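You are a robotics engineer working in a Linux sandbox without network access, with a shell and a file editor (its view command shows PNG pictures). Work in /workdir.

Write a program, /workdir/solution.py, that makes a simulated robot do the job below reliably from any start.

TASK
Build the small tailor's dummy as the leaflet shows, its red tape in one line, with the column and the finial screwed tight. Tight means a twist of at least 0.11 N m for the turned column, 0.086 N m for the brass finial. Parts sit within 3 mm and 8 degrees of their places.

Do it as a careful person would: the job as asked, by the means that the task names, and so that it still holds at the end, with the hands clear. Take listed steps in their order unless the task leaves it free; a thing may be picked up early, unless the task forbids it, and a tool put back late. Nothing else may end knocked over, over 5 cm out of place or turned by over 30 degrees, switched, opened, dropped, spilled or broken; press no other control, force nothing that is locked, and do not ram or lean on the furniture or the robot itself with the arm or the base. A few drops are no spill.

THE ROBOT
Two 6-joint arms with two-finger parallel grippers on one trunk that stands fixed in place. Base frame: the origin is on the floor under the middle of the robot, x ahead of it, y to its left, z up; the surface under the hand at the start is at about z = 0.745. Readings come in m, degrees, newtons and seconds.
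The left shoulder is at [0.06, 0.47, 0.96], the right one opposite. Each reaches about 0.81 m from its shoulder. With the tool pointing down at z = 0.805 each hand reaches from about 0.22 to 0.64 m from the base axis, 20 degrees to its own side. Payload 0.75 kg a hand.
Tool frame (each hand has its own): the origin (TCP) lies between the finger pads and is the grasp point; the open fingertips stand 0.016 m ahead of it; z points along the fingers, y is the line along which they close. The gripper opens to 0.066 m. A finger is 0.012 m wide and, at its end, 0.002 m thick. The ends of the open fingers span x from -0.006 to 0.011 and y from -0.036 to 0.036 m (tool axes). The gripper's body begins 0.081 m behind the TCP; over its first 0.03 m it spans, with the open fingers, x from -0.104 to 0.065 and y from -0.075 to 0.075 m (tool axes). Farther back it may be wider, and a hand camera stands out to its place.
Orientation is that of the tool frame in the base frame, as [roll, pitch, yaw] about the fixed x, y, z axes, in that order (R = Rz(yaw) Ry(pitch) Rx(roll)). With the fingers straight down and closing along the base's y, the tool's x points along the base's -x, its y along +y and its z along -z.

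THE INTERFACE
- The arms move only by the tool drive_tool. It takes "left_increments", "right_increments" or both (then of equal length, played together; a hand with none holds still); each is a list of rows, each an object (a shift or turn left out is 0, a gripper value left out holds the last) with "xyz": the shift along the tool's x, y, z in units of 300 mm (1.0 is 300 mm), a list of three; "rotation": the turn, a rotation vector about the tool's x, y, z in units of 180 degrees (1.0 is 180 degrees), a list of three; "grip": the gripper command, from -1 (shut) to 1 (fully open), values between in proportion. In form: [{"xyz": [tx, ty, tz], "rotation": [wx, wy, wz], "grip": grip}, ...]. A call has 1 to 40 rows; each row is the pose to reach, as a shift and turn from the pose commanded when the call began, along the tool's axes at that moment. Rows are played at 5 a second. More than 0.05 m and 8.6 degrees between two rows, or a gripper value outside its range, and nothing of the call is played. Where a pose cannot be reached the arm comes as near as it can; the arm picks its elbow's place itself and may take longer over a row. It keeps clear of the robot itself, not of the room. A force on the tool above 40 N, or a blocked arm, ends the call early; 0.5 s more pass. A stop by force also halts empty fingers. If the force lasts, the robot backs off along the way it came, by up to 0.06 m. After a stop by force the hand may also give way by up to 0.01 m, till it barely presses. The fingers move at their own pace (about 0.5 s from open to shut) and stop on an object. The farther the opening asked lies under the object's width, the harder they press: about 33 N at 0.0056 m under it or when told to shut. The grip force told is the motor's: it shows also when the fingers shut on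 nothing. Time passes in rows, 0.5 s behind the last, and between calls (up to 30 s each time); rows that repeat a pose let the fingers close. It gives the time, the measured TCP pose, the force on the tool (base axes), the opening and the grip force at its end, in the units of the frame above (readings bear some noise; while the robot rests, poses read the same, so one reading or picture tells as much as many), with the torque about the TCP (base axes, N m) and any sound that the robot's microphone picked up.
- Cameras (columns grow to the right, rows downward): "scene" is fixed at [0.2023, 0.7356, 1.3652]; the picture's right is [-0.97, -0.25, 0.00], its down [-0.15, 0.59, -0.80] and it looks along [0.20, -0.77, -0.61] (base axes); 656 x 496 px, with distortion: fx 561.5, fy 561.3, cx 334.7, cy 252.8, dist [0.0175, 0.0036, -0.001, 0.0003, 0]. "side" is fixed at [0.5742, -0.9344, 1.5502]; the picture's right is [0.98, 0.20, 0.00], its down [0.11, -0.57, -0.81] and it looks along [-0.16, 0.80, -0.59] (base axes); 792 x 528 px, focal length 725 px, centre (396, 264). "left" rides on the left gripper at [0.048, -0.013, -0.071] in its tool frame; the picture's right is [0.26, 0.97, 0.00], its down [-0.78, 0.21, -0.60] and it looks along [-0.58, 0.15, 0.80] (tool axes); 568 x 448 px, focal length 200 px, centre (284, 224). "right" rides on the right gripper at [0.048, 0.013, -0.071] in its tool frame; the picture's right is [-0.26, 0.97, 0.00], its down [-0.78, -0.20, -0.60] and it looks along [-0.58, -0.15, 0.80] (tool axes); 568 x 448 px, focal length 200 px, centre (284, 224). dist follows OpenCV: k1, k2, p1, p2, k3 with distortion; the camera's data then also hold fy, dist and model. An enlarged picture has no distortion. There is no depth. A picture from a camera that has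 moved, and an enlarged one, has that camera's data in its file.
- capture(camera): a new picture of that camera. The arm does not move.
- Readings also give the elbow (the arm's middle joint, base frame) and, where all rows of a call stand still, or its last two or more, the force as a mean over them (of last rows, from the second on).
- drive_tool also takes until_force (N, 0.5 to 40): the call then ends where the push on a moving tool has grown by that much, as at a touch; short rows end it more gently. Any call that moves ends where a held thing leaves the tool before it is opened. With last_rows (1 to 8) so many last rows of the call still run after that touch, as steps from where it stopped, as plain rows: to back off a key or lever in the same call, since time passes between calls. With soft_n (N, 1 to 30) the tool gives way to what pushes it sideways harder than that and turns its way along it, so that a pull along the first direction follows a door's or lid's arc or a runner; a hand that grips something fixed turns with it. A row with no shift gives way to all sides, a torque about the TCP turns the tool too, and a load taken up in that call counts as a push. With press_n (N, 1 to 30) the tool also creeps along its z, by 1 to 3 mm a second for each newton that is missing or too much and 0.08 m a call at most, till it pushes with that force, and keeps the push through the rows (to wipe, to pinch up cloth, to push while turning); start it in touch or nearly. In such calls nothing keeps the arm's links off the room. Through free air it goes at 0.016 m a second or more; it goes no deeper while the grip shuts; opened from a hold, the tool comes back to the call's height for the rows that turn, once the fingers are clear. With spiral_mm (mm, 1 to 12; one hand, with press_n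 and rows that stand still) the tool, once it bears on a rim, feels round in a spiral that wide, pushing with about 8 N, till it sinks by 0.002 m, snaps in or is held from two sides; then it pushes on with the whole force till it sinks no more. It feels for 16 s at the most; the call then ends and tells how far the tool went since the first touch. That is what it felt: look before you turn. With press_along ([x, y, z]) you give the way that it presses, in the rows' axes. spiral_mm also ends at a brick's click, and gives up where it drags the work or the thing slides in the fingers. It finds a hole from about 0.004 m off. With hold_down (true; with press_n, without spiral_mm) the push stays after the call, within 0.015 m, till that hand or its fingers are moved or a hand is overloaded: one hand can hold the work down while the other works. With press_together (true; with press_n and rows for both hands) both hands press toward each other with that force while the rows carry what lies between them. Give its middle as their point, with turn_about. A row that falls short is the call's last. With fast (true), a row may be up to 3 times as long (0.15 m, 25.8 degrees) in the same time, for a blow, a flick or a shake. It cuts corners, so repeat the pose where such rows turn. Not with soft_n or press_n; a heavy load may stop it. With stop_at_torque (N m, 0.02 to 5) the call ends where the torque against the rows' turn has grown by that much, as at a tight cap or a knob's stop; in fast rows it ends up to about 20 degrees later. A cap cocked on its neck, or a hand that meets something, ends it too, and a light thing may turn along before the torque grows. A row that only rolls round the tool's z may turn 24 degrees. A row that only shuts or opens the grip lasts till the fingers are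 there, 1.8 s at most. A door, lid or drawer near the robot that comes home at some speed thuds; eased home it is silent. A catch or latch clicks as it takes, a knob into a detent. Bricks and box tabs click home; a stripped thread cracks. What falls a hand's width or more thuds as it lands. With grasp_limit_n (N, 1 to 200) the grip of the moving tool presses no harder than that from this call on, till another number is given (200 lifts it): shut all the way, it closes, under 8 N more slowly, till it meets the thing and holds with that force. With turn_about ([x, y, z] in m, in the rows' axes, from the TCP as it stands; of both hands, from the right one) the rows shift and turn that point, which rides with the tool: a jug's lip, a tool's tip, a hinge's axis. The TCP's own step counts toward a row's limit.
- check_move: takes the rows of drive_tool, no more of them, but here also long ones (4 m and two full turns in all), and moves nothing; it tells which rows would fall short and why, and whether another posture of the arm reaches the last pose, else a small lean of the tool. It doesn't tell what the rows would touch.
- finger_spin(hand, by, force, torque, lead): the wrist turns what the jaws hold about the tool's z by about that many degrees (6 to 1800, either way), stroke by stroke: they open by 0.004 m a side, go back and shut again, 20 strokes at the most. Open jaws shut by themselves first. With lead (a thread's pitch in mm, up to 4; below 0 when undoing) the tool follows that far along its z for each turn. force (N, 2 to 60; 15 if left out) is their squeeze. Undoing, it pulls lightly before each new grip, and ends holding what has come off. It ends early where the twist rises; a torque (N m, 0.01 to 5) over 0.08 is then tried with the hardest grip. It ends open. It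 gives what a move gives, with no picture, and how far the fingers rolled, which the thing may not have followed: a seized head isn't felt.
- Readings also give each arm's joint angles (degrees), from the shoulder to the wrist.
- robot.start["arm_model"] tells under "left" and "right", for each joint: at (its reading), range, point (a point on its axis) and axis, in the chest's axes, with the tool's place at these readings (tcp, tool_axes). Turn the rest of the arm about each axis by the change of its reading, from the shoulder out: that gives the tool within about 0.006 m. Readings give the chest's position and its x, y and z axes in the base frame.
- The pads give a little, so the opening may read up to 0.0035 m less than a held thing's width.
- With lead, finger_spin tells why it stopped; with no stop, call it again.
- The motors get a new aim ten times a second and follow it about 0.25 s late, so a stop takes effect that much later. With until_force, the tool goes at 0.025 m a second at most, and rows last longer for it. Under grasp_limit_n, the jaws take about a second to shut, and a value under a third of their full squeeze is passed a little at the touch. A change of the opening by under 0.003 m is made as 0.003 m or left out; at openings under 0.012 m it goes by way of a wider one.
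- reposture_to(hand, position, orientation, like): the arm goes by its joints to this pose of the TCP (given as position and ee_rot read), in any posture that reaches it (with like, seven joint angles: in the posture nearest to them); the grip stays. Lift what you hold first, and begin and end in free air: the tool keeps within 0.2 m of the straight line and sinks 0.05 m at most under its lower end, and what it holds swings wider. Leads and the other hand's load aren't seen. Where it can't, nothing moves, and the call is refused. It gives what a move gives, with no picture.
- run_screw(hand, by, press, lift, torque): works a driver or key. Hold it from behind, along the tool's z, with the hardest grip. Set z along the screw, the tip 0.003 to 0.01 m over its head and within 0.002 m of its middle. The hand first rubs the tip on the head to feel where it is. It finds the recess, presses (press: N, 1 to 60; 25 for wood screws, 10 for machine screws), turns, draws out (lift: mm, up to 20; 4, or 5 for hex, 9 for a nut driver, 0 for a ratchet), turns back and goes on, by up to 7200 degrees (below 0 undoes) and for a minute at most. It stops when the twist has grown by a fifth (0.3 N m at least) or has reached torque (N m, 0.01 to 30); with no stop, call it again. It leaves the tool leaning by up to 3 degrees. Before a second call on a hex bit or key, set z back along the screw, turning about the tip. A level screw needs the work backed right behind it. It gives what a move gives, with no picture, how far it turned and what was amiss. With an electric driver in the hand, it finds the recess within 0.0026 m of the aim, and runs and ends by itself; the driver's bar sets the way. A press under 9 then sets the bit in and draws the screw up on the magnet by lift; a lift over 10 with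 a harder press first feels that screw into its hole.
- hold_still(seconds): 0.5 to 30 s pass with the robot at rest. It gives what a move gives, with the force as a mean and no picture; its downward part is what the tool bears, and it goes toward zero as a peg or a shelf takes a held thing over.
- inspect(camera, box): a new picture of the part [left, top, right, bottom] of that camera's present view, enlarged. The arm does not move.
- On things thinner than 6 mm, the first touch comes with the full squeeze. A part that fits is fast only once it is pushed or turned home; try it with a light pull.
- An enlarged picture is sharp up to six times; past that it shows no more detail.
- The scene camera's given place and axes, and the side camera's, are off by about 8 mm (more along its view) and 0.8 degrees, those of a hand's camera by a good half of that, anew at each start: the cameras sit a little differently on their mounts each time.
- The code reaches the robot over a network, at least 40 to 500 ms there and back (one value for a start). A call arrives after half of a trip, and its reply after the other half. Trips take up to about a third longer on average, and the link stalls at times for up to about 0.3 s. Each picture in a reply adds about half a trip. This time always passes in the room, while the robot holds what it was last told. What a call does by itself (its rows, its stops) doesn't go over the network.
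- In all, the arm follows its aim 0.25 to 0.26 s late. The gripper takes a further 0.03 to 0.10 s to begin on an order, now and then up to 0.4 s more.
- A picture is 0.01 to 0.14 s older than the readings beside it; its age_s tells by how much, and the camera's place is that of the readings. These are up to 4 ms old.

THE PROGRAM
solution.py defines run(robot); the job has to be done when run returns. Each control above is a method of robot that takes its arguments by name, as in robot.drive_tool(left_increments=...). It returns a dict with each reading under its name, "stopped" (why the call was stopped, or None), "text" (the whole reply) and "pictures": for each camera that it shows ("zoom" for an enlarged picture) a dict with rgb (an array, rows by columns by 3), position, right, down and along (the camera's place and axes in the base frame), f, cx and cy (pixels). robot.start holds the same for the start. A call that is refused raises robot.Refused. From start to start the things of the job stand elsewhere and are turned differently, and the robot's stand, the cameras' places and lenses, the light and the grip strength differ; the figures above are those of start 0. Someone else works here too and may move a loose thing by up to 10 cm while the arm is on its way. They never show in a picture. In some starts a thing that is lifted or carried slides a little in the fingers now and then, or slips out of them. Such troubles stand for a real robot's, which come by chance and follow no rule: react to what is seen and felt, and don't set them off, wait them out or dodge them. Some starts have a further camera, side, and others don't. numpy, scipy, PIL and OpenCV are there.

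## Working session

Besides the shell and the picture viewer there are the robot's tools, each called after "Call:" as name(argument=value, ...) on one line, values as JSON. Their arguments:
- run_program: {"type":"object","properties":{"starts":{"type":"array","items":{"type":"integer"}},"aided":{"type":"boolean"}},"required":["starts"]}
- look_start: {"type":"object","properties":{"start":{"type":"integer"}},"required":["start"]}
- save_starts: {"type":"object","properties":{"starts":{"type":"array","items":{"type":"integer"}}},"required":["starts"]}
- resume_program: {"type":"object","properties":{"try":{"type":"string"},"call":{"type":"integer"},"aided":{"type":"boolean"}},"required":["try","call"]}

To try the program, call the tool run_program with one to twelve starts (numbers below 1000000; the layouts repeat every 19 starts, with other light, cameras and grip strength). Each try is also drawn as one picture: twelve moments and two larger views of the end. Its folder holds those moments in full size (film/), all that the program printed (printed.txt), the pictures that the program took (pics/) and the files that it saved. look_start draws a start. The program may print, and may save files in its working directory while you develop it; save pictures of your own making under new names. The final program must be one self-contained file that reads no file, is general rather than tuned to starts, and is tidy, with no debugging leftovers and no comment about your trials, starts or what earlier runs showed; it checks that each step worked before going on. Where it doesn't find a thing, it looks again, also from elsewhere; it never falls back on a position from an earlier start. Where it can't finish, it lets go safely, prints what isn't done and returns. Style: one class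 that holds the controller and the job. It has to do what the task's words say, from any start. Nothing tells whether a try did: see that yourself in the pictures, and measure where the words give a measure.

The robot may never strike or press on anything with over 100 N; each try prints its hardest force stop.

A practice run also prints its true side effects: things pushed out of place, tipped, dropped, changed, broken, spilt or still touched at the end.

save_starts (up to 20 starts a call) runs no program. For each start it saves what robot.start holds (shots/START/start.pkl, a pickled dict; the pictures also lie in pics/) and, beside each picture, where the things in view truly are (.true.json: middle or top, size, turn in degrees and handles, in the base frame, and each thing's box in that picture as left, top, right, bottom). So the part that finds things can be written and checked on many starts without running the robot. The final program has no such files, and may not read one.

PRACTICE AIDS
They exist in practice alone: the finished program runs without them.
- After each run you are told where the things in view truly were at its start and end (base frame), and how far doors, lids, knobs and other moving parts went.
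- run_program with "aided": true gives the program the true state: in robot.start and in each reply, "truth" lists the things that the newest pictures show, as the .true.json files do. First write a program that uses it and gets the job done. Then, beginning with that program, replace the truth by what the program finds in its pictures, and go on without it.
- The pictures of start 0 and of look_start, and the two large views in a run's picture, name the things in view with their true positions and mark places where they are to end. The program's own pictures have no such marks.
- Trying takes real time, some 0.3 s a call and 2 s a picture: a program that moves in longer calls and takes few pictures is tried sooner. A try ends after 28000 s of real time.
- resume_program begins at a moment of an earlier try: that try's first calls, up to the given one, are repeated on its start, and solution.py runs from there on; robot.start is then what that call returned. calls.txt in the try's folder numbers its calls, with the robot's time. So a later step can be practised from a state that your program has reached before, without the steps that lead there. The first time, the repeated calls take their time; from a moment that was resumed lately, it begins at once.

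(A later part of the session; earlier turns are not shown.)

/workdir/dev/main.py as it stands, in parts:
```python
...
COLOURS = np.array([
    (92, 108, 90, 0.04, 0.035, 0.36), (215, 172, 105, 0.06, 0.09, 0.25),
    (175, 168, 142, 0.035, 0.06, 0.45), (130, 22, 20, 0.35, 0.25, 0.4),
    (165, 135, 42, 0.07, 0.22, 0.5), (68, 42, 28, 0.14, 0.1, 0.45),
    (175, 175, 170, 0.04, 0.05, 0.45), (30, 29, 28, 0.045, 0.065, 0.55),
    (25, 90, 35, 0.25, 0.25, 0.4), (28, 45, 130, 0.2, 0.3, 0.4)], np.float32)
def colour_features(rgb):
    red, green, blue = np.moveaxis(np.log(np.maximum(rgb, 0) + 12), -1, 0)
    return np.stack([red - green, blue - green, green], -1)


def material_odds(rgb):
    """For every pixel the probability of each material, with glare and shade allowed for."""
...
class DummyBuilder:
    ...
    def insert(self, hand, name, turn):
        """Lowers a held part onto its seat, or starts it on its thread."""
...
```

View /workdir/runs/041_start128/o/222_right_chest.jpg

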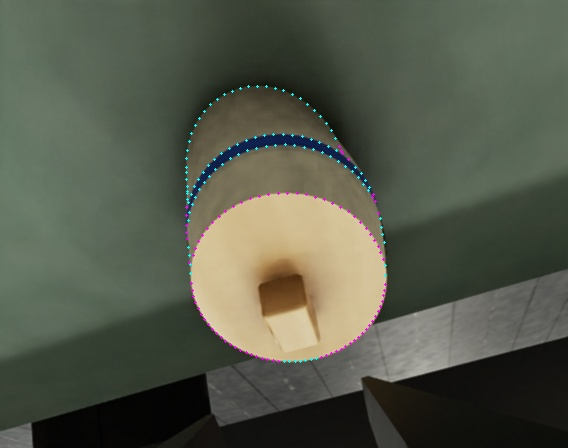

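```bash
cd /workdir; cat src/b_vision.py
```

```text
# ------------------------------------------------------------------------ parts

CLOTH, WOOD, LINEN, RED, BRASS, BROWN, STEEL, BLACK, GREEN, BLUE = range(10)
UNLIKE, ANYTHING = -1, -2


def shape(rings, tenon=None, hollow=False):
    """A part as a stack of elliptic rings about the dummy's axis, its tape toward -y.

    A ring is its height, half length, half width and middle in y (mm), and the
    material up to the next ring. A tenon is its half length, half width and height.
    """
    rings = np.array(rings, float)
    sizes, materials = rings[:, :4] * MM, rings[:-1, 4].astype(int)
    tenon = None if tenon is None else np.array(tenon) * MM
    top = sizes[:, 0].max()
    return SimpleNamespace(rings=sizes, materials=materials, tenon=tenon, hollow=hollow,
                           taped=LINEN in materials, radius=sizes[:, 1].max(), top=top,
                           height=top + (0 if tenon is None else tenon[2]))


def turned(rings, hollow=False):
    return shape([(z, r, r, 0, material) for z, r, material in rings], hollow=hollow)


SHAPES = {
    'foot': turned([(0, 0, BLACK), (0, 65.3, BLACK), (8.2, 66, BLACK), (10.4, 64.9, BLACK),
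                    (22.2, 17, BLACK), (22.2, 4, STEEL), (28.5, 4, STEEL), (29.8, 3.2, STEEL),
                    (29.8, 0, STEEL)]),
    'column': turned([(0, 0, BROWN), (0, 16.8, BROWN), (12.4, 16.7, BROWN), (17.8, 11, BROWN),
                      (31.8, 13.4, BROWN), (47, 10.4, BROWN), (55, 14.9, BROWN), (55, 4.5, STEEL),
                      (78.5, 4.5, STEEL), (80, 3.3, STEEL), (80, 0, STEEL)]),
    'collar': turned([(0, 5.1, BRASS), (0, 21.1, BRASS), (10, 21, BRASS), (10, 5.1, BRASS),
                      (6, 5.1, BRASS)], hollow=True),
    'hip': shape([(0, 0, 0, 0, WOOD), (0, 42.4, 26.5, 1, LINEN), (9, 43.5, 27.3, 1, LINEN),
                  (18.1, 43.6, 27.7, 1, BLACK), (21.4, 43.6, 27.6, 1, LINEN),
                  (30, 42.5, 26.9, 1, LINEN), (38, 40.3, 26.2, 1, LINEN),
                  (45, 38.5, 25, 1, WOOD), (45, 0, 0, 0, WOOD)], tenon=(12, 6.5, 10)),
    'waist': shape([(0, 0, 0, 0, WOOD), (0, 38.5, 25, 1, LINEN), (8, 36, 24.1, 0.7, LINEN),
                    (16, 32.9, 22.8, 0.3, LINEN), (21.2, 32.4, 22.3, 0.1, GREEN),
                    (24.6, 32.2, 22.2, -0.1, LINEN), (33, 32.7, 22.9, -0.7, LINEN),
                    (40, 34, 23.5, -1, WOOD), (40, 0, 0, 0, WOOD)], tenon=(12, 6.5, 10)),
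    'chest': shape([(0, 0, 0, 0, WOOD), (0, 34, 23.5, -1, LINEN), (10, 36, 24.4, -1.3, LINEN),
                    (20.2, 38.9, 27.7, -3, BLUE), (23.5, 39.4, 27.7, -3, LINEN),
                    (31, 40.1, 27.5, -2.8, LINEN), (37, 41, 27, -2, WOOD), (37, 0, 0, 0, WOOD)],
                   tenon=(12, 6.5, 10)),
    'shoulder': shape([(0, 0, 0, 0, WOOD), (0, 41, 27, -2, LINEN), (8, 43.5, 25.2, -1.2, LINEN),
                       (16, 45.6, 22.1, -0.2, LINEN), (24, 45.3, 19.1, 0.6, LINEN),
                       (28, 45, 17.7, 0.9, LINEN), (30, 42.9, 17.3, 0.8, LINEN),
                       (34, 34.5, 16.6, 0.8, LINEN), (39, 22.7, 15.8, 0.5, LINEN),
                       (43, 16.4, 15, 0, WOOD), (43, 0, 0, 0, WOOD)], tenon=(7, 4.5, 10)),
    'neck': shape([(0, 0, 0, 0, WOOD), (0, 16.5, 15, 0, LINEN), (7, 14.9, 14.4, 0, LINEN),
                   (14, 14.1, 14.1, 0, LINEN), (22, 13.9, 13.9, 0, WOOD), (22, 2.9, 2.9, 0, STEEL),
                   (36.8, 2.9, 2.9, 0, STEEL), (38, 2, 2, 0, STEEL), (38, 0, 0, 0, STEEL)]),
    'disc': turned([(0, 3.3, BROWN), (0, 15.4, BROWN), (9.5, 15.2, BROWN), (9.5, 3.3, BROWN),
                    (6, 3.3, BROWN)], hollow=True),
    'finial': turned([(0, 0, BRASS), (0, 9.1, BRASS), (4.8, 9.1, BRASS), (8, 11.9, BRASS),
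                      (17.5, 11.9, BRASS), (22, 9.6, BRASS), (26, 6.6, BRASS), (29, 1.5, BRASS),
                      (29, 0, BRASS)]),
}
ORDER = list(SHAPES)
# What each part is mounted on, and how many mm above that part's underside it sits.
SEATS = {'column': ('foot', 22.2), 'collar': ('column', 55), 'hip': ('column', 65),
         'waist': ('hip', 45), 'chest': ('waist', 40), 'shoulder': ('chest', 37),
         'neck': ('shoulder', 43), 'disc': ('neck', 22), 'finial': ('neck', 31.5)}
# The threads: how far above its seat a part rests before it is turned, above which height
# it has missed the thread, the pitch, and the twist that counts as tight (N m).
THREADS = {
    'column': SimpleNamespace(lead_in=5 * MM, missed=6.2 * MM, pitch=1.25 * MM, tight=0.11),
    'finial': SimpleNamespace(lead_in=5.3 * MM, missed=7.6 * MM, pitch=1.0 * MM, tight=0.086)}
# The angles, in degrees about x, at which a part can come to rest when it falls over.
FALLEN = {'foot': [], 'column': [93], 'collar': [90], 'hip': [94, 151, 180],
          'waist': [92, 149, 180], 'chest': [73, -84, 155, 180], 'shoulder': [106],
          'neck': [93], 'disc': [90], 'finial': [90, 117, 180]}
# The leaflet's board, from the middle of its lower edge: it leans away along x.
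BOARD = np.array([(0.134 * up, y, 0.265 * up) for up in np.linspace(0, 1, 30)
                  for y in np.linspace(-0.21, 0.21, 43)])
TAPE_HALF_WIDTH = 1.8 * MM


def middle(name):
    return np.array([0, 0, SHAPES[name].height / 2])


def extent(name):
    """The radius of a ball about a part's middle that holds it."""
    rings = SHAPES[name].rings
    return np.hypot(rings[:, 0] - SHAPES[name].height / 2, rings[:, 1]).max()


def surface(rings, band, part, angle):
    """Points part way up a band between two rings, with the ways round and up."""
    rise = rings[band + 1] - rings[band]
    z, a, b, y = np.moveaxis(rings[band] + rise * part[..., None], -1, 0)
    dz, da, db, dy = np.moveaxis(rise, -1, 0)
    c, s = np.cos(angle), np.sin(angle)
    return (np.stack([a * c, y + b * s, z], -1),
            unit(np.stack([-(a + 1e-6) * s, (b + 1e-6) * c, 0 * z], -1)),
            unit(np.stack([da * c, dy + db * s, dz], -1)))


def facing(rings, band, part, angle, eye):
    points, around, up = surface(rings, *np.broadcast_arrays(band, part, angle))
    return np.sum(unit(np.cross(around, up)) * unit(eye - points), -1)


def skin(name, step):
    """Points all over a part, about a step apart, with their normals and materials."""
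    part, rows = SHAPES[name], []
    for band, (low, high) in enumerate(zip(part.rings, part.rings[1:])):
        levels = math.ceil(np.linalg.norm((high - low)[:2]) / step)
        for level in (np.arange(levels) + 0.5) / levels:
            count = math.ceil(math.pi * (low + (high - low) * level)[1:3].sum() / step)
            rows += [(band, level, 2 * math.pi * i / count) for i in range(count)]
    band, level, angle = np.array(rows).T
    points, around, up = surface(part.rings, band.astype(int), level, angle)
    return points, unit(np.cross(around, up)), part.materials[band.astype(int)]


def laid(name, axes):
    """The pose in which a part with these axes touches the table, its middle over the origin."""
    part, (u, v, w) = SHAPES[name], axes[2]
    z, a, b, y = part.rings.T
    lowest = (z * w + y * v - np.hypot(a * u, b * v)).min()
    if part.tenon is not None:
        lowest = min(lowest, part.height * w - part.tenon[:2] @ np.abs([u, v]))
    return frame(axes, [*-axes[:2] @ middle(name), TABLE_Z - lowest])


def resting_poses(name, angle):
    """The ways in which a part can rest on the table when it is tipped by so many degrees."""
    count = 24 if angle % 180 else 1 if SHAPES[name].tenon is None else 12
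    return [laid(name, rot_z(k * math.pi / 12) @ rot_x(angle * DEG)) for k in range(count)]


def safe_lean(name):
    """How far a part may lean when it is let go, and still be sure to come to stand."""
    return 0.55 * math.atan2(SHAPES[name].rings[1, 2], 0.45 * SHAPES[name].height)


def upright(pose):
    return lean(pose) < 20 * DEG


def upside_down(pose):
    return lean(pose) > 135 * DEG


def on_table(pose, slide, turn):
    """The deviations of a resting part that may have slid (mm) and turned (degrees)."""
    if upright(pose):
        return spread((slide, slide, 0.1), (0.2, 0.2, turn))
    return spread(np.hypot(slide * np.linalg.norm(pose[:2, :3], axis=0), 0.7), max(turn, 3))


def contains(name, points, margin=0.3 * MM):
    part = SHAPES[name]
    rings = part.rings[1:3] if part.hollow else part.rings[1:-1]
    x, y, z = np.moveaxis(points, -1, 0)
    heights = rings[:, 0] + np.arange(len(rings)) * 1e-7
    a, b, offset = (np.interp(z, heights, rings[:, i]) for i in (1, 2, 3))
    inside = (x / (a - margin)) ** 2 + ((y - offset) / (b - margin)) ** 2 < 1
    inside &= (z > margin) & (z < part.top - margin)
    if part.tenon is not None:
        a, b, height = part.tenon + MM
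        inside |= (abs(x) < a) & (abs(y) < b) & (z > part.top) & (z < part.top + height)
    return inside


def hidden_by(name, points, eye):
    """Which points a part hides from an eye, all in that part's frame."""
    radius, rays = extent(name) + 5 * MM, unit(eye - points)
    closest = np.sum((middle(name) - points) * rays, -1)
    near = np.linalg.norm(points + rays * closest[:, None] - middle(name), axis=1) < radius
    near &= (closest > -radius) & (closest < np.linalg.norm(eye - points, axis=1))
    steps = np.append(np.arange(1, 12, 1.5) * MM, np.arange(12 * MM, 2 * radius, 3 * MM))
    march = np.maximum(closest[near] - radius, 0)[:, None] + steps
    near[near] = contains(name, points[near, None] + rays[near, None] * march[..., None]).any(1)
    return near


def part_outline(name, eye, step):
    """The edges that a part shows to an eye.

    Each row is a point, the way along the edge, the way to its inner side, and the
    materials on the inner and the outer side.
    """
    part, rows = SHAPES[name], []
    rings, materials = part.rings, part.materials

    def add(band, level, angle, upright, side, inner, outer):
        band, level, angle = np.broadcast_arrays(band, level, angle)
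        points, around, up = surface(rings, band, level, angle)
        across = (np.cross(around, up) if outer == UNLIKE else around) if upright else up
        rows.append(np.column_stack([points, up if upright else around, across * side,
                                     np.tile([inner, outer], (len(points), 1))]))

    for k in range(1, len(materials)):
        count = int(np.clip(math.pi * rings[k, 1:3].sum() / step, 10, 90))
        angle = (np.arange(count) + 0.5) * 2 * math.pi / count
        below, above = facing(rings, k - 1, 1.0, angle, eye), facing(rings, k, 0.0, angle, eye)
        both = angle[(below > 0.1) & (above > 0.1)]
        before, after = rings[k] - rings[k - 1], rings[k + 1] - rings[k]
        if materials[k] != materials[k - 1]:
            add(k, 0.0, both, False, 1, materials[k], materials[k - 1])
        if part.hollow and k == 3:
            add(k - 1, 1.0, angle[below > 0.1], False, -1, materials[k], ANYTHING)
        elif before[1] * after[0] > before[0] * after[1]:
            add(k, 0.0, angle[(below <= 0) & (above > 0)], False, 1, materials[k], UNLIKE)
            add(k - 1, 1.0, angle[(below > 0) & (above <= 0)], False, -1, materials[k - 1], UNLIKE)
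    grid = np.linspace(0, 2 * math.pi, 49)
    for k, rise in enumerate(np.diff(rings, axis=0)):
        if rise[0] < 0.3 * MM:
            continue
        count = max(1, round(math.hypot(rise[0], rise[1]) / step))
        level = (np.arange(count) + 0.5) / count
        front = facing(rings, k, level[:, None], grid, eye)
        i, j = np.nonzero(front[:, :-1] * front[:, 1:] < 0)
        angle = grid[j] + grid[1] * front[i, j] / (front[i, j] - front[i, j + 1])
        add(k, level[i], angle, True, -1, materials[k], UNLIKE)
        for side in (-1, 1) if materials[k] == LINEN else ():
            angle = side * TAPE_HALF_WIDTH / (rings[k, 1] + rise[1] * level) - math.pi / 2
            seen = facing(rings, k, level, angle, eye) > 0.25
            add(k, level[seen], angle[seen], True, -side, RED, LINEN)
    rows = np.concatenate(rows)
    rows = rows[~hidden_by(name, rows[:, :3], eye)]
    against_itself = hidden_by(name, rows[:, :3], 2 * rows[:, :3] - eye)
    return rows[~(against_itself & (rows[:, 10] == UNLIKE))]


def finger_outline(gap):
    """The edges of both fingers as the hand's own camera sees them, in the tool frame."""
    corners = np.array([[14.04, 15.41, -14], [8.78, 0.07, 16],
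                        [-1.42, -0.16, 15.43], [-12.17, 2.87, -14]]) * MM + [0, gap / 2, 0]
    rows = []
    for k, (first, last, count) in enumerate([(0.1, 0.95, 16), (0.25, 0.8, 8), (0.05, 0.7, 12)]):
        along = corners[k + 1] - corners[k]
        for level, side in itertools.product(np.linspace(first, last, count), (-1, 1)):
            point = corners[k] + along * level
            vectors = np.array([point, unit(along), unit(corners.mean(0) - point)]) * [1, side, 1]
            rows.append([*vectors.ravel(), BLACK, UNLIKE])
    return np.array(rows)


# ----------------------------------------------------------------------- grasps

# Per part, in mm: the height at which the pads take it, how far the fingertips
# reach below that, and its width there across y and, for a tenon, across x.
HOLDS = {'foot': (26.7, 3.2, 8), 'column': (55, 7, 30), 'collar': (5.7, 4.2, 42),
         'hip': (50.5, 4.2, 13, 24), 'waist': (45.5, 4.2, 13, 24), 'chest': (42.5, 4.2, 13, 24),
         'shoulder': (48.5, 4.2, 9, 14), 'neck': (15, 8, 28, 28), 'disc': (5.6, 4.1, 31),
         'finial': (13, 8, 24)}
LYING_HOLDS = {'column': [(69, 7, 9), (31, 7, 27)], 'collar': [(5, 6, 42)], 'hip': [(54.5, 5, 24)],
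               'waist': [(49.5, 5, 24)], 'chest': [(46.5, 5, 24)], 'shoulder': [(52.5, 5, 14)],
               'neck': [(15, 7, 28)], 'disc': [(4.8, 6, 31)], 'finial': [(14, 6, 24)]}
FINGER_ROOM = 9 * MM
PAD = np.array([(3 + side * (9 - z / 5), 0, z) for z in range(-14, 17, 2)
                for side in np.linspace(-1, 1, 7)]) * MM


def pinches(name, pose):
    """The lines along which the jaws can close on a resting part, each with its hold."""
    part = SHAPES[name]
    if upright(pose) or upside_down(pose) and not part.taped:
        height, depth, *widths = HOLDS[name]
        lines = [rot_z(heading(pose[:, 0]) + k * math.pi / 8)[:, 1] for k in range(16)]
        return [(line, (height, depth, widths[k // 4 % len(widths)]))
                for k, line in enumerate(lines) if k % 4 == 0 or part.tenon is None]
    if upside_down(pose):
        ways = [(pose[:3, 1], (4, 6, 2 * part.rings[1:3, 2].max() / MM))]
    else:
        ways = [(unit(np.cross([0, 0, 1], pose[:3, 2])), hold) for hold in LYING_HOLDS[name]]
        end_to_end = np.array([part.height / 2, min(part.radius / 2, 9 * MM), part.height]) / MM
        ways += [(pose[:3, 2], end_to_end)] if part.height < FULL_GAP else []
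    return [(side * line, hold) for line, hold in ways for side in (1, -1)]


def grasps(name, pose, tilts, spare=FINGER_ROOM):
    """Ways to take a resting part, each as a tool pose in its frame."""
    for tilt, (line, hold) in itertools.product(tilts, pinches(name, pose)):
        height, depth, width = np.array(hold) * MM
        ahead = unit(np.cross(line, [0, 0, 1]))
        jaws, axes = np.column_stack([ahead, line, np.cross(ahead, line)]), rot_y(tilt * DEG) @ DOWN
        pad = PAD @ axes.T
        lowest = pad[:, 2].min()
        touch = np.append(pad[pad[:, 2] < lowest + 2 * depth, :2].mean(0), lowest + depth)
        if name in THREADS and tilt == 0:
            touch[:2] = 0
        tool = inverse(pose) @ frame(jaws @ axes, apply(pose, [0, 0, height]) - jaws @ touch)
        aside = np.array([0, width / 2 + 2 * MM, 0])
        pads = apply(tool, np.vstack([PAD + aside, PAD - aside]))
        if upright(pose) or (apply(pose, pads)[:, 2].min() > TABLE_Z + 3 * MM
                             and not contains(name, pads).any()):
            yield SimpleNamespace(tool=tool, width=width, tilt=tilt,
                                  opening=min(width + 2 * spare, FULL_GAP))


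def swung(axes, tool, angle):
    """A held part's axes after a turn about the jaws' line that leaves the tool the steeper."""
    turns = axes @ Rotation.from_rotvec(np.outer([angle, -angle], tool[:3, 1])).as_matrix()
    return min(turns, key=lambda turn: turn[2] @ tool[:3, 2])


# --------------------------------------------------------------------- pictures

# Per material: the colour under the light that shows the cloth in its own, and
# the spread of redness, blueness and brightness.
COLOURS = np.array([
    (92, 108, 90, 0.04, 0.035, 0.36), (215, 172, 105, 0.06, 0.09, 0.25),
    (175, 168, 142, 0.035, 0.06, 0.45), (130, 22, 20, 0.35, 0.25, 0.4),
    (165, 135, 42, 0.07, 0.22, 0.5), (68, 42, 28, 0.14, 0.1, 0.45),
    (175, 175, 170, 0.04, 0.05, 0.45), (30, 29, 28, 0.045, 0.065, 0.55),
    (25, 90, 35, 0.25, 0.25, 0.4), (28, 45, 130, 0.2, 0.3, 0.4)], np.float32)


def colour_features(rgb):
    red, green, blue = np.moveaxis(np.log(np.maximum(rgb, 0) + 12), -1, 0)
    return np.stack([red - green, blue - green, green], -1)


def material_odds(rgb):
    """For every pixel the probability of each material, with glare and shade allowed for."""
    means, spreads = colour_features(COLOURS[:, :3]), COLOURS[:, 3:]
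    offsets = (colour_features(rgb)[..., None, :] - means) / spreads
    density = (1 + np.sum(offsets ** 2, -1) / 6) ** -4.5 / spreads.prod(1)
    odds = density / (density.sum(-1, keepdims=True) + 0.05)
    odds[..., BRASS] += odds[..., WOOD]
    odds[..., WOOD] += odds[..., BROWN] * (rgb[..., 1] > 50)
    odds[..., LINEN] += odds[..., STEEL] / 2
    return odds


def odds_against(odds):
    """The probability that each material is not there; white passes both for and against linen."""
    against = 1 - odds
    against[..., LINEN] += odds[..., STEEL] / 2
    return against


def picture_pose(picture):
    axes = np.column_stack([picture['right'], picture['down'], picture['along']])
    return frame(Rotation.from_matrix(axes).as_matrix(), picture['position'])


def picture_lens(picture):
    return np.array([picture['f'], picture['cx'] - 0.5, picture['cy'] - 0.5])


def project(lens, points):
    return points[..., :2] / np.maximum(points[..., 2:], 1e-3) * lens[0] + lens[1:]


def on_plane(lens, camera, pixels, height):
    """Where the rays of pixels meet a level plane; far off if they never do."""
    flat = (np.asarray(pixels) - lens[1:]) / lens[0]
    rays = np.concatenate([flat, np.ones_like(flat[..., :1])], -1) @ camera[:3, :3].T
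    return camera[:3, 3] + rays * (height - camera[2, 3]) / np.minimum(rays[..., 2:], -1e-3)


def white_balance(picture):
    """Gains that give the table's cloth its own colour."""
    rows, columns = np.mgrid[2:picture['rgb'].shape[0]:4, 2:picture['rgb'].shape[1]:4]
    x, y, _ = on_plane(picture_lens(picture), picture_pose(picture),
                       np.stack([columns, rows], -1), TABLE_Z).transpose(2, 0, 1)
    on_table = (x > 0.28) & (x < 0.58) & (y > -0.35) & (y < 0.6)
    colours = picture['rgb'][rows, columns][on_table].astype(np.float32)
    colours = colours[(colours[:, 1] > 55) & (colours[:, 1] < 165)]
    if len(colours) <= 50:
        return np.ones(3, np.float32)
    return COLOURS[CLOTH, :3] / np.median(colours, 0)


def edge_pixels(view, pose, outline):
    """The pixels of an outline and the normals there that point to the inner side."""
    points = apply(pose, outline[:, :3])
    pixels = project(view.lens, points)
    along, inward = (project(view.lens, points + ways @ pose[:3, :3].T * 1e-4) - pixels
                     for ways in (outline[:, 3:6], outline[:, 6:9]))
    normals = unit(along[:, ::-1] * [-1, 1])
    return pixels, normals * np.sign(np.sum(normals * inward, 1, keepdims=True))


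def in_picture(view, pixels, margin=1):
    return np.all((pixels > margin) & (pixels < np.array(view.image.shape[1::-1]) - 1 - margin), -1)


def slide_outline(view, pose, outline, reach):
    """Turns a pose about the camera, by up to so many pixels, to where its outline fits best."""
    odds = material_odds(cv2.resize(view.image, None, fx=1 / 3, fy=1 / 3,
                                    interpolation=cv2.INTER_AREA))
    outline = outline[outline[:, 10] == UNLIKE]
    pixels, normals = edge_pixels(view, pose, outline)
    steps = int(reach / 3) + 1
    pad = ((2 * steps + 3,) * 2,) * 2
    maps = {material: [np.pad(chart[..., material], pad) for chart in (odds, odds_against(odds))]
            for material in set(outline[:, 9].astype(int))}
    score = np.zeros((2 * steps + 1,) * 2, np.float32)
    nearness = np.exp(-np.linspace(-0.6, 0.6, len(score)) ** 2)
    usable = in_picture(view, pixels, -3 * steps)
    for pixel, normal, material in zip(pixels[usable], normals[usable], outline[usable, 9]):
        sides = np.round((pixel + [4 * normal, -4 * normal] - 1) / 3).astype(int) + steps + 3
        inner, outer = (chart[v:v + len(score), u:u + len(score)]
                        for chart, (u, v) in zip(maps[int(material)], sides))
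        score += inner * outer
    score = cv2.GaussianBlur(score, (0, 0), 0.8) * np.outer(nearness, nearness)
    best = np.unravel_index(np.argmax(score), score.shape)
    centre = apply(pose, outline[:, :3].mean(0))
    moved = centre + np.append((np.array(best[::-1]) - steps) * 3 * centre[2] / view.lens[0], 0)
    return from_vector([0, 0, 0, *np.cross(unit(centre), unit(moved))]) @ pose


def find_edges(view, outline, pixels, normals, reach):
    """Looks along each normal for a step between the right materials.

    Gives where each step is, whether it was found, and whether something black lies beside it.
    """
    steps = np.arange(-reach - 5, reach + 6, dtype=np.float32)
    lines = (pixels[:, None] + normals[:, None] * steps[:, None]).astype(np.float32)
    colours = cv2.remap(view.image, lines[..., 0], lines[..., 1], cv2.INTER_LINEAR)
    odds, index, visible = material_odds(colours), np.arange(len(outline)), in_picture(view, lines)
    inner, unlike = (chart[index, :, outline[:, 9].astype(int)]
                     for chart in (odds, odds_against(odds)))
    outer = np.select([outline[:, 10:] == UNLIKE, outline[:, 10:] == ANYTHING], [unlike, 1],
                      odds[index, :, outline[:, 10].astype(int)])
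    slope = np.pad(np.linalg.norm(colours[:, 2:] - colours[:, :-2], axis=-1), ((0, 0), (1, 1)))

    def at(values, *offsets):
        return np.max([values[:, 5 + offset:len(steps) - 5 + offset] for offset in offsets], 0)

    score = at(inner, 2, 3, 5) * at(outer, -2, -3, -5)
    score *= np.clip(at(slope, 0) / 15, 0, 1) * (at(visible, 3) & at(visible, -3))
    score *= at(slope, 0) >= at(slope, -2, -1, 1, 2)
    best = np.argmax(score * np.exp(-(steps[5:-5] / reach) ** 2), 1)
    before, peak, after = (slope[index, best + k] for k in (4, 5, 6))
    fraction = np.clip((before - after) / (2 * (before - 2 * peak + after) - 1e-9), -0.5, 0.5)
    covered = (odds[index, best + 2, BLACK] > 0.5) & (outline[:, 10] == UNLIKE)
    edges = pixels + normals * (steps[best + 5] + fraction)[:, None]
    return edges, score[index, best] > 0.4, covered


def fit_outline(view, outline_at, expected, covariance, reach):
    """Fits a pose in the camera's frame to the picture, or gives None.

    The result holds the pose, the curvature and slope of the picture's cost there,
    and how many edge points, and what share of them, were found where they belong.
    """
    pose, prior = expected, np.linalg.inv(covariance)
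    outline = outline_at(pose)
    if np.sum(outline[:, 10] == UNLIKE) < 8:
        return None
    if reach > 12:
        pose = slide_outline(view, pose, outline, reach)
    for span in (14, 8, 5, 3, 3) if reach > 7 else (7, 4, 3):
        outline = outline_at(pose)
        if len(outline) < 8:
            return None
        pixels, normals = edge_pixels(view, pose, outline)
        targets, found, covered = find_edges(view, outline, pixels, normals, span)
        found &= ~covered | (span <= 5)
        if found.sum() < 8:
            return None
        for scale in np.maximum(span / np.array([2.5, 4, 5.5, 7]), 0.6):
            points = apply(pose, outline[:, :3])
            misses = np.sum(normals * (project(view.lens, points) - targets), 1)
            slopes = np.column_stack([normals, -np.sum(normals * points[:, :2], 1) / points[:, 2]])
            slopes = slopes * (view.lens[0] / points[:, 2:]) @ pose[:3, :3]
            jacobian = np.hstack([slopes, np.cross(outline[:, :3], slopes)])
            weighted = jacobian.T * found / (1 + (misses / scale) ** 2) ** 2 / (2 * scale) ** 2
            curvature, slope = weighted @ jacobian, weighted @ misses
            step = -np.linalg.solve(curvature + prior, slope + prior @ between(expected, pose))
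            pose = pose @ from_vector(step)
    good = found & (abs(misses) < 1.5)
    due = good | in_picture(view, pixels) & (outline[:, 9] != STEEL)
    return SimpleNamespace(pose=pose, curvature=curvature, slope=slope + curvature @ step,
                           count=good.sum(), share=good.sum() / max(due.sum(), 1))


def odds_at(view, pixels, materials):
    """The probabilities of materials at some pixels; none outside the picture."""
    if view.odds is None:
        view.odds = material_odds(view.image)
    last = np.array(view.image.shape[1::-1]) - 1
    u, v = np.moveaxis(np.clip(pixels + 0.5, 0, last).astype(int), -1, 0)
    return view.odds[v, u, materials] * in_picture(view, pixels, 0)


def ground_odds(view, pixels, places):
    """How much some pixels round each place look like the cloth or, if it is raised, the foot."""
    raised = places[:, 2:] > 0
    return (odds_at(view, pixels, CLOTH) + odds_at(view, pixels, BLACK) * raised).mean(1)


def likeness(view, camera, name, pose, shifts):
    """For each shift of a pose, how much the picture looks like the part there, on bare ground."""
    points, normals, materials = skin(name, extent(name) / 5)
    points = apply(inverse(camera), apply(pose, points) + shifts[:, None])
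    pixels = project(view.lens, points)
    front = -np.sum(unit(points) * (normals @ pose[:3, :3].T @ camera[:3, :3]), -1)
    front *= front > 0.25
    inside = np.sum(front * odds_at(view, pixels, materials), 1) / (front.sum(1) + 1e-9)
    ways = circle(16)[:, :2]
    rim = np.take_along_axis(pixels, np.argmax(pixels @ ways.T, 1)[..., None], 1)
    rim += ways * (2 + 0.15 * extent(name) * view.lens[0] / np.maximum(points[:, :1, 2:], 0.02))
    return inside * np.sqrt(ground_odds(view, rim, shifts))


def sightings(view, camera, name, angles, places, hidden):
    """The likeliest places of a part, the best first, each as some poses to be looked at closely.

    These are the best pose at every angle, or all for the finial, which is too nearly round.
    """
    groups, found = [resting_poses(name, angle) for angle in angles], []
    centres = apply(groups[0][0], middle(name)) + places
    inner, outer = (project(view.lens, apply(inverse(camera), centres[:, None] + ring))
                    for ring in (0.35 * extent(name) * circle(5), 1.4 * extent(name) * circle(8)))
    alike = sum(odds_at(view, inner, kind) for kind in set(SHAPES[name].materials)).mean(1) > 0.35
    alike &= ground_odds(view, outer, places) > 0.15
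    places = places[alike][~hidden(apply(inverse(camera), centres[alike]))]
    if len(places) == 0:
        return found
    scores = [np.array([likeness(view, camera, name, pose, places) for pose in poses])
              for poses in groups]
    best = np.vstack(scores).max(0)
    while len(found) < 5 and best.max() > 0.25:
        spot = places[np.argmax(best)]
        near = np.linalg.norm(places - spot, axis=1) < extent(name)
        peaks = [np.unravel_index(np.argmax(score * near), score.shape) for score in scores]
        if name == 'finial':
            found.append([shift(*spot) @ pose for poses in groups for pose in poses[::2]])
        else:
            found.append([shift(*places[i]) @ poses[turn]
                          for poses, (turn, i) in zip(groups, peaks)])
        best[near] = 0
    return found


def leaflet_votes(view, camera, stands):
    """For some places and turns of the leaflet, how well paper and cloth lie where they should."""
    edge = np.linspace(-0.2, 0.2, 9)
    paper = [(0.004, y, 0.008) for y in edge]
    paper += [(z / 2, y, z) for y in (-0.2, 0.2) for z in (0.03, 0.06)]
    cloth = [(-0.008, y, 0) for y in edge]
    cloth += [(x, y, 0) for y in (-0.22, 0.22) for x in (-0.005, 0.005)]
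    points = np.array(paper + cloth) @ stands[:, :3, :3].transpose(0, 2, 1) + stands[:, None, :3, 3]
    pixels = project(view.lens, apply(inverse(camera), points))
    white = odds_at(view, pixels, STEEL) / 2 + odds_at(view, pixels, LINEN)
    return (white - odds_at(view, pixels, CLOTH)) @ np.repeat([1, -1], [len(paper), len(cloth)])


def tape_votes(view, name, pose, turns, hidden):
    """For turns of a part about its axis, how much red rather than linen lies where its tape is."""
    part = SHAPES[name]
    low, high = part.rings[1, 0], part.top
    heights = low + (high - low) * np.linspace(0.1, 0.9, 9)
    band = np.searchsorted(part.rings[:, 0], heights) - 1
    level = (heights - part.rings[band, 0]) / np.diff(part.rings[:, 0])[band]
    across = np.linspace(-0.1, 0.1, 5) if part.tenon is None else np.linspace(-0.2, 0.2, 15)
    angle = turns[:, None, None] + across - math.pi / 2
    grid = np.broadcast_arrays(band[:, None], level[:, None], angle)
    points = apply(pose, surface(part.rings, *grid)[0])
    pixels = project(view.lens, points)
    seen = (facing(part.rings, *grid, inverse(pose)[:3, 3]) > 0.25).all(-1)
    seen &= ~hidden(points[:, :, len(across) // 2].reshape(-1, 3)).reshape(seen.shape)
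    red, linen = odds_at(view, pixels, RED), odds_at(view, pixels, LINEN)
    return np.sum(seen * (np.minimum(red.sum(-1) / 3, 1) - linen.min(-1)), 1)
```

```bash
cd /workdir; cat dev/harness.py; cat dev/sol_full.py
```

```text
"""Dev helpers: truth comparison, picture overlays."""
import pickle, time, traceback, os
from main import *
import main
np.set_printoptions(precision=2,suppress=True,linewidth=170)
NAMES={'dummy foot':'foot','brass collar':'collar','hip block':'hip','waist block':'waist','chest block':'chest','shoulder block':'shoulder','neck block':'neck','neck disc':'disc','turned column':'column','brass finial':'finial'}
AXIS={'hip':-1.0,'waist':-0.5,'chest':2.6,'shoulder':2.0}
def truepose(t):
    n=NAMES[t['name']]
    R=rot_z(t['yaw']*DEG)
    if n=='column' and t['tilt']>45: R=R@rot_y(t['tilt']*DEG)
    return frame(R,np.array(t['centre'])-R[:,2]*SHAPES[n].height/2+R[:,1]*AXIS.get(n,0)*MM)
class Spy:
    def __init__(s,robot):
        s.r=robot; s.start=robot.start; s.Refused=robot.Refused; s.truth={}; s.other={}; s.n=0; s.age={}; s.take(robot.start); s.texts=[]; s.log=lambda *a:None
    def take(s,r):
        for t in r.get('truth') or []:
            if t['name'] in NAMES: s.truth[NAMES[t['name']]]=t; s.age[NAMES[t['name']]]=s.n
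            else: s.other[t['name']]=t
    def __getattr__(s,n):
        f=getattr(s.r,n)
        def g(**k):
            try: r=f(**k)
            except s.Refused as e: s.n+=1; s.log('REFUSED',n,e); raise
            s.n+=1; s.take(r); s.texts.append((s.n,n,{a:(b if 'increments' not in a else len(b)) for a,b in k.items()},r.get('text')))
            if r.get('stopped'): s.log('STOPPED',r['stopped'])
            for l in (r.get('text') or '').split('\n'):
                if 'sound' in l.lower() or 'thud' in l or 'crack' in l: s.log('SOUND',l)
            return r
        return g
def mm(v): return np.round(np.r_[v[:3]/MM,v[3:]/DEG],1)
def short(v): return '('+','.join('%g'%x for x in v)+')'
class Dev(DummyBuilder):
    verbose=False; keep=False
    def __init__(s,robot):
        s.shots=0; s.file=None
        super().__init__(Spy(robot))
        s.robot.log=s.note
    def note(s,*a):
        if s.file is None: s.file=open('log.txt','w')
        print('[%d t%.0f]'%(s.robot.n,s.reply['t']),*a,file=s.file,flush=True)
    def say(s,*a): print('[%d t%.0f]'%(s.robot.n,s.reply['t']),*a); s.note(*a)
    def seed(s,name):
        s.attach(name,None,truepose(s.robot.truth[name]),spread((1,1,.1),(.2,.2,3)) if name!='column' or s.robot.truth[name]['tilt']<45 else spread((.3,1,1),(3,1,1)))
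    def err(s,name):
        t=s.robot.truth.get(name)
        if t is None or name not in s.parent: return None
        P=s.pose(name); c=apply(P,middle(name)-[0,AXIS.get(name,0)*MM,0])
        return np.round(np.r_[(c-t['centre'])/MM,wrap(heading(P[:,0])-t['yaw']*DEG)/DEG if SHAPES[name].taped and t['tilt']<45 else wrap(heading(P[:,2])-t['yaw']*DEG)/DEG if t['tilt']>45 else 0,lean(P)/DEG-t['tilt']],1)
    def es(s,name):
        e=s.err(name); return name+(short(e) if e is not None else '?')
    def tr(s,name):
        t=s.robot.truth.get(name); return '%s %s yaw %s tilt %s'%(name,t['centre'],t['yaw'],t['tilt']) if t else name+'?'
    def fit(s,view,name,within=None):
        f=super().fit(view,name,within); s.shots+=1
        s.note('     fit %d %s %s'%(s.shots,view.camera,name),None if f is None else 'n %d share %.2f sur %.1f'%(f.count,f.share,f.surprise),s.es(name) if name in SHAPES else '')
        bad=f is None or f.count<22 or f.share<(0.65 if within else .55) or f.surprise>30
        if s.keep or bad:
            im=np.clip(view.image,0,255).astype(np.uint8).copy()
            if f is not None:
                o=s.outline_function(view,name)(f.pose)
                if len(o):
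                    px,nn=edge_pixels(view,f.pose,o); tg,fo,_=find_edges(view,o,px,nn,3); gd=fo&(np.linalg.norm(tg-px,axis=1)<1.5)
                    for u,g in zip(px,gd): cv2.circle(im,(int(round(u[0])),int(round(u[1]))),1,(0,255,255) if g else (255,0,255),-1)
            os.makedirs('o',exist_ok=True); cv2.imwrite('o/%03d_%s_%s.jpg'%(s.shots,view.camera,name),im[...,::-1])
        return f
    def finish(s):
        open('texts.txt','w').write('\n'.join('%s %s %s\n%s'%t for t in s.robot.texts))
class Logged(Dev):
    def job(s): s.run()
    def find(s,view,name,angles):
        super().find(view,name,angles); lying=name in s.parent and not upright(s.pose(name))
        if name in s.parent:
            e=s.err(name); s.note('found',view.camera,s.es(name),'lying' if lying else '')
            if e is not None and np.abs(e[:3]).max()>25: s.say('FALSE FIND',view.camera,s.es(name))
    def survey(s):
        super().survey()
        t=s.robot.other.get('leaflet'); c=s.leaflet[:43].mean(0); d=s.leaflet[42]-s.leaflet[0]
        le='' if t is None else short(np.round(np.r_[(c-apply(frame(rot_z((t['yaw']+90)*DEG),[*t['centre'][:2],TABLE_Z]),[-.0965,0,0]))[:2]/MM,heading(d)/DEG-t['yaw']-180]))
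        s.note('survey',*[s.es(n)+('' if s.tape_known(n) else '*') for n in SHAPES])
        odd=[s.es(n)+('' if s.tape_known(n) else '*') for n in SHAPES if n not in s.parent or not s.tape_known(n) or s.err(n) is not None and (np.abs(s.err(n)[:3]).max()>4 or abs(s.err(n)[3])>6)]
        s.say('survey',*odd,'leaflet',le,'cpu %.0f'%time.process_time())
    def forget(s,name):
        if traceback.extract_stack(limit=2)[0].name!='recognise': s.say('forget',s.es(name),traceback.extract_stack(limit=2)[0].name)
        super().forget(name)
    def watch(s,h,*a,**k):
        r=super().watch(h,*a,**k); s.note('watch',h,r); return r
    def take_hold(s,n,g):
        s.note('take',g.hand,g.tilt,s.es(n),s.tr(n)); super().take_hold(n,g); s.note('held gap %.1f'%(s.gap(g.hand)/MM),s.es(n),s.tr(n))
    def check_hold(s,h,n,c):
        a=inverse(s.pose(h))@s.pose(n); e=s.es(n)
        try: return super().check_hold(h,n,c)
        finally: s.note('check_hold',e,'->',s.es(n),'moved',short(mm(between(a,inverse(s.pose(h))@s.pose(n)))),'gap %.1f'%(s.gap(h)/MM))
    def put(s,h,n,P):
        s.note('put',n,P[:3,3]); super().put(h,n,P); s.note('put done',s.es(n),s.tr(n))
    def nudge(s,n):
        s.say('nudge',s.es(n),s.tr(n)); r=super().nudge(n); s.note('nudged',r,s.tr(n)); return r
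    def slide_foot(s,g,w): super().slide_foot(g,w); s.note('slid',s.es('foot'),s.tr('foot'))
    def misfit(s,n):
        m=super().misfit(n); s.note('misfit',n,'aside %.1f above %.1f lean %.1f turn %.1f'%(m.aside/MM,m.above/MM,m.lean/DEG,m.turn/DEG),s.es(n),s.tr(n),[s.reply[h+'_ft_force'] for h in SIDE if s.carrier(n)==h]); return m
    def creep(s,h,*t,**k):
        a=(s.pose(h)-t[-1])[:3,3]/MM; super().creep(h,*t,**k); s.note('creep',h,len(t),short(np.round(a,1)),'->',short(np.round((s.pose(h)-t[-1])[:3,3]/MM,1)),s.reply[h+'_ft_force'])
    def twist(s,h,r):
        t=super().twist(h,r); s.note('   twist',r,'%.3f'%t,'q6 %.0f'%(s.joints[h][5]/DEG)); return t
    def regrip(s,n): super().regrip(n); s.note('regrip',s.es(n),s.tr(n),s.tr('shoulder' if n=='finial' else 'foot'))
    def add(s,n):
        s.note('ADD',n); super().add(n); s.note('added',s.es(n),s.tr(n))
    def build(s):
        try: super().build()
        except Trouble as e:
            s.say('recover',repr(e),' < '.join('%s:%d'%(f.name,f.lineno) for f in traceback.extract_tb(e.__traceback__)[::-1][:5] if 'main' in f.filename)); s.troubles=getattr(s,'troubles',0)+1
            if s.troubles>s.patience: raise RuntimeError('enough')
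            raise
    patience=12
    def finish(s):
        super().finish(); s.say('end cpu %.0f'%time.process_time(),' '.join('%s %.0f'%(n[:3],s.robot.truth[n]['yaw']) for n in ('hip','waist','chest','shoulder','neck') if n in s.robot.truth))
def launch(cls,robot):
    b=cls(robot)
    try: b.job()
    except Exception as e: b.say('EXC',repr(e),' < '.join('%s:%d'%(f.name,f.lineno) for f in traceback.extract_tb(e.__traceback__)[::-1][:7]))
    finally: b.finish()
import sys; sys.path.insert(0,'/workdir/dev')
from harness import *
def run(robot):
    if MASK(int(abs(robot.start['left_position'][0])*1e4+.5)):
        robot.start['pictures'].pop('side',None); print('side masked')
    launch(Logged,robot)
MASK=lambda k: k%2
```

View /workdir/runs/041_start123/o/157_left_column.jpg

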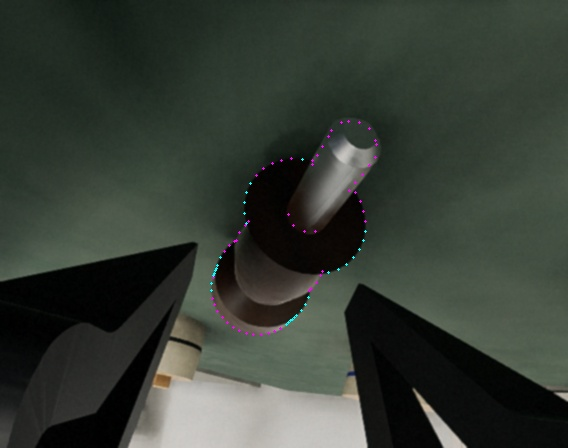

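```bash
cd /workdir; cat > /tmp/c.py <<'E'
import sys; sys.path.insert(0,'/workdir/dev')
from main import *
np.set_printoptions(precision=2,suppress=True,linewidth=170)
for f,pts in (('runs/041_start128/o/222_right_chest.jpg',[(290,220),(220,280),(350,300),(290,180),(250,110),(150,280)]),('runs/041_start123/o/157_left_column.jpg',[(280,200),(340,250),(280,285),(260,315),(400,230),(230,180),(180,280)])):
    im=cv2.imread(f)[...,::-1].astype(np.float32)
    for u,v in pts:
        c=im[v-3:v+4,u-3:u+4].mean((0,1)); print((u,v),c,colour_features(c),material_odds(c[None])[0])
print(colour_features(COLOURS[:,:3]))
E
python3 /tmp/c.py; cat dev/fitstat.py; ls runs/041_start128 runs/041_start123
```

```text
(290, 220) [210.76 191.22 148.22] [ 0.09 -0.24  5.31] [0.   0.1  0.88 0.   0.1  0.01 0.01 0.01 0.   0.  ]
(220, 280) [210.45 192.43 152.29] [ 0.08 -0.22  5.32] [0.   0.04 0.95 0.   0.04 0.   0.01 0.01 0.   0.  ]
(350, 300) [208.92 190.51 148.59] [ 0.09 -0.23  5.31] [0.   0.06 0.92 0.   0.06 0.01 0.01 0.01 0.   0.  ]
(290, 180) [117.14 109.8   86.47] [ 0.06 -0.21  4.8 ] [0.   0.01 0.97 0.   0.01 0.01 0.01 0.01 0.   0.  ]
(250, 110) [90.16 83.33 63.84] [ 0.07 -0.23  4.56] [0.   0.05 0.9  0.   0.02 0.04 0.01 0.03 0.   0.  ]
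(150, 280) [86.27 98.22 84.22] [-0.11 -0.14  4.7 ] [0.99 0.   0.   0.   0.   0.   0.   0.   0.   0.  ]
(280, 200) [3.   3.   2.06] [ 0.   -0.06  2.71] [0.   0.   0.01 0.   0.   0.   0.   0.99 0.   0.  ]
(340, 250) [12.61  7.61  3.82] [ 0.23 -0.22  2.98] [0.   0.   0.01 0.02 0.01 0.91 0.   0.04 0.   0.  ]
(280, 285) [61.86 54.57 47.86] [ 0.1  -0.11  4.2 ] [0.   0.06 0.32 0.   0.01 0.06 0.08 0.57 0.   0.  ]
(260, 315) [39.2  27.63 19.92] [ 0.26 -0.22  3.68] [0.   0.   0.   0.01 0.01 0.98 0.   0.   0.   0.  ]
(400, 230) [49.08 59.33 48.57] [-0.16 -0.16  4.27] [1. 0. 0. 0. 0. 0. 0. 0. 0. 0.]
(230, 180) [36.57 48.49 38.53] [-0.22 -0.18  4.1 ] [0.99 0.   0.   0.   0.   0.   0.   0.   0.   0.  ]
(180, 280) [37.53 38.1  34.39] [-0.01 -0.08  3.91] [0.01 0.   0.06 0.   0.   0.   0.06 0.9  0.   0.  ]
[[-0.14 -0.16  4.79]
 [ 0.21 -0.45  5.21]
 [ 0.04 -0.16  5.19]
 [ 1.43 -0.06  3.53]
 [ 0.19 -1.    4.99]
 [ 0.39 -0.3   3.99]
 [ 0.   -0.03  5.23]
 [ 0.02 -0.02  3.71]
 [-1.01 -0.77  4.62]
 [-0.35  0.91  4.04]]
import re,glob,sys,numpy as np,collections
rows=[]
for f in sum([glob.glob('/workdir/runs/%s_start*/log.txt'%r) for r in sys.argv[1:]],[]):
    for l in open(f):
        m=re.search(r'fit (\d+) (\w+) (\w+) n (\d+) share ([\d.]+) sur ([\d.]+) \w+\((.*)\)',l)
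        if m:
            e=np.array(m[7].split(','),float)
            rows.append((f.split('/')[-2],m[1],m[2],m[3],int(m[4]),float(m[5]),float(m[6]),np.linalg.norm(e[:3]),e[3],e[4]))
print(len(rows))
edges=[0,.2,.3,.35,.4,.45,.5,.55,.6,.65,.7,.8,1.01]
print('part',edges)
for part in 'foot column collar hip waist chest shoulder neck disc finial'.split():
    for lab,t in (('near',lambda r:r[7]<2.5 and abs(r[9])<5 and abs(r[8])<6),('far ',lambda r:r[7]>25),('tilt',lambda r:abs(r[9])>25)):
        s=[r[5] for r in rows if r[3]==part and t(r) and r[4]>=22]
        print('%9s'%part,lab,np.histogram(s,edges)[0])
print([r for r in rows if (r[7]>25 or abs(r[9])>25) and r[5]>.42 and r[4]>=22][:60])
runs/041_start123:
calls.txt
film
film.png
log.txt
o
pics
printed.txt
solution.py
texts.txt

runs/041_start128:
calls.txt
film
film.png
log.txt
o
pics
printed.txt
solution.py
texts.txt
```

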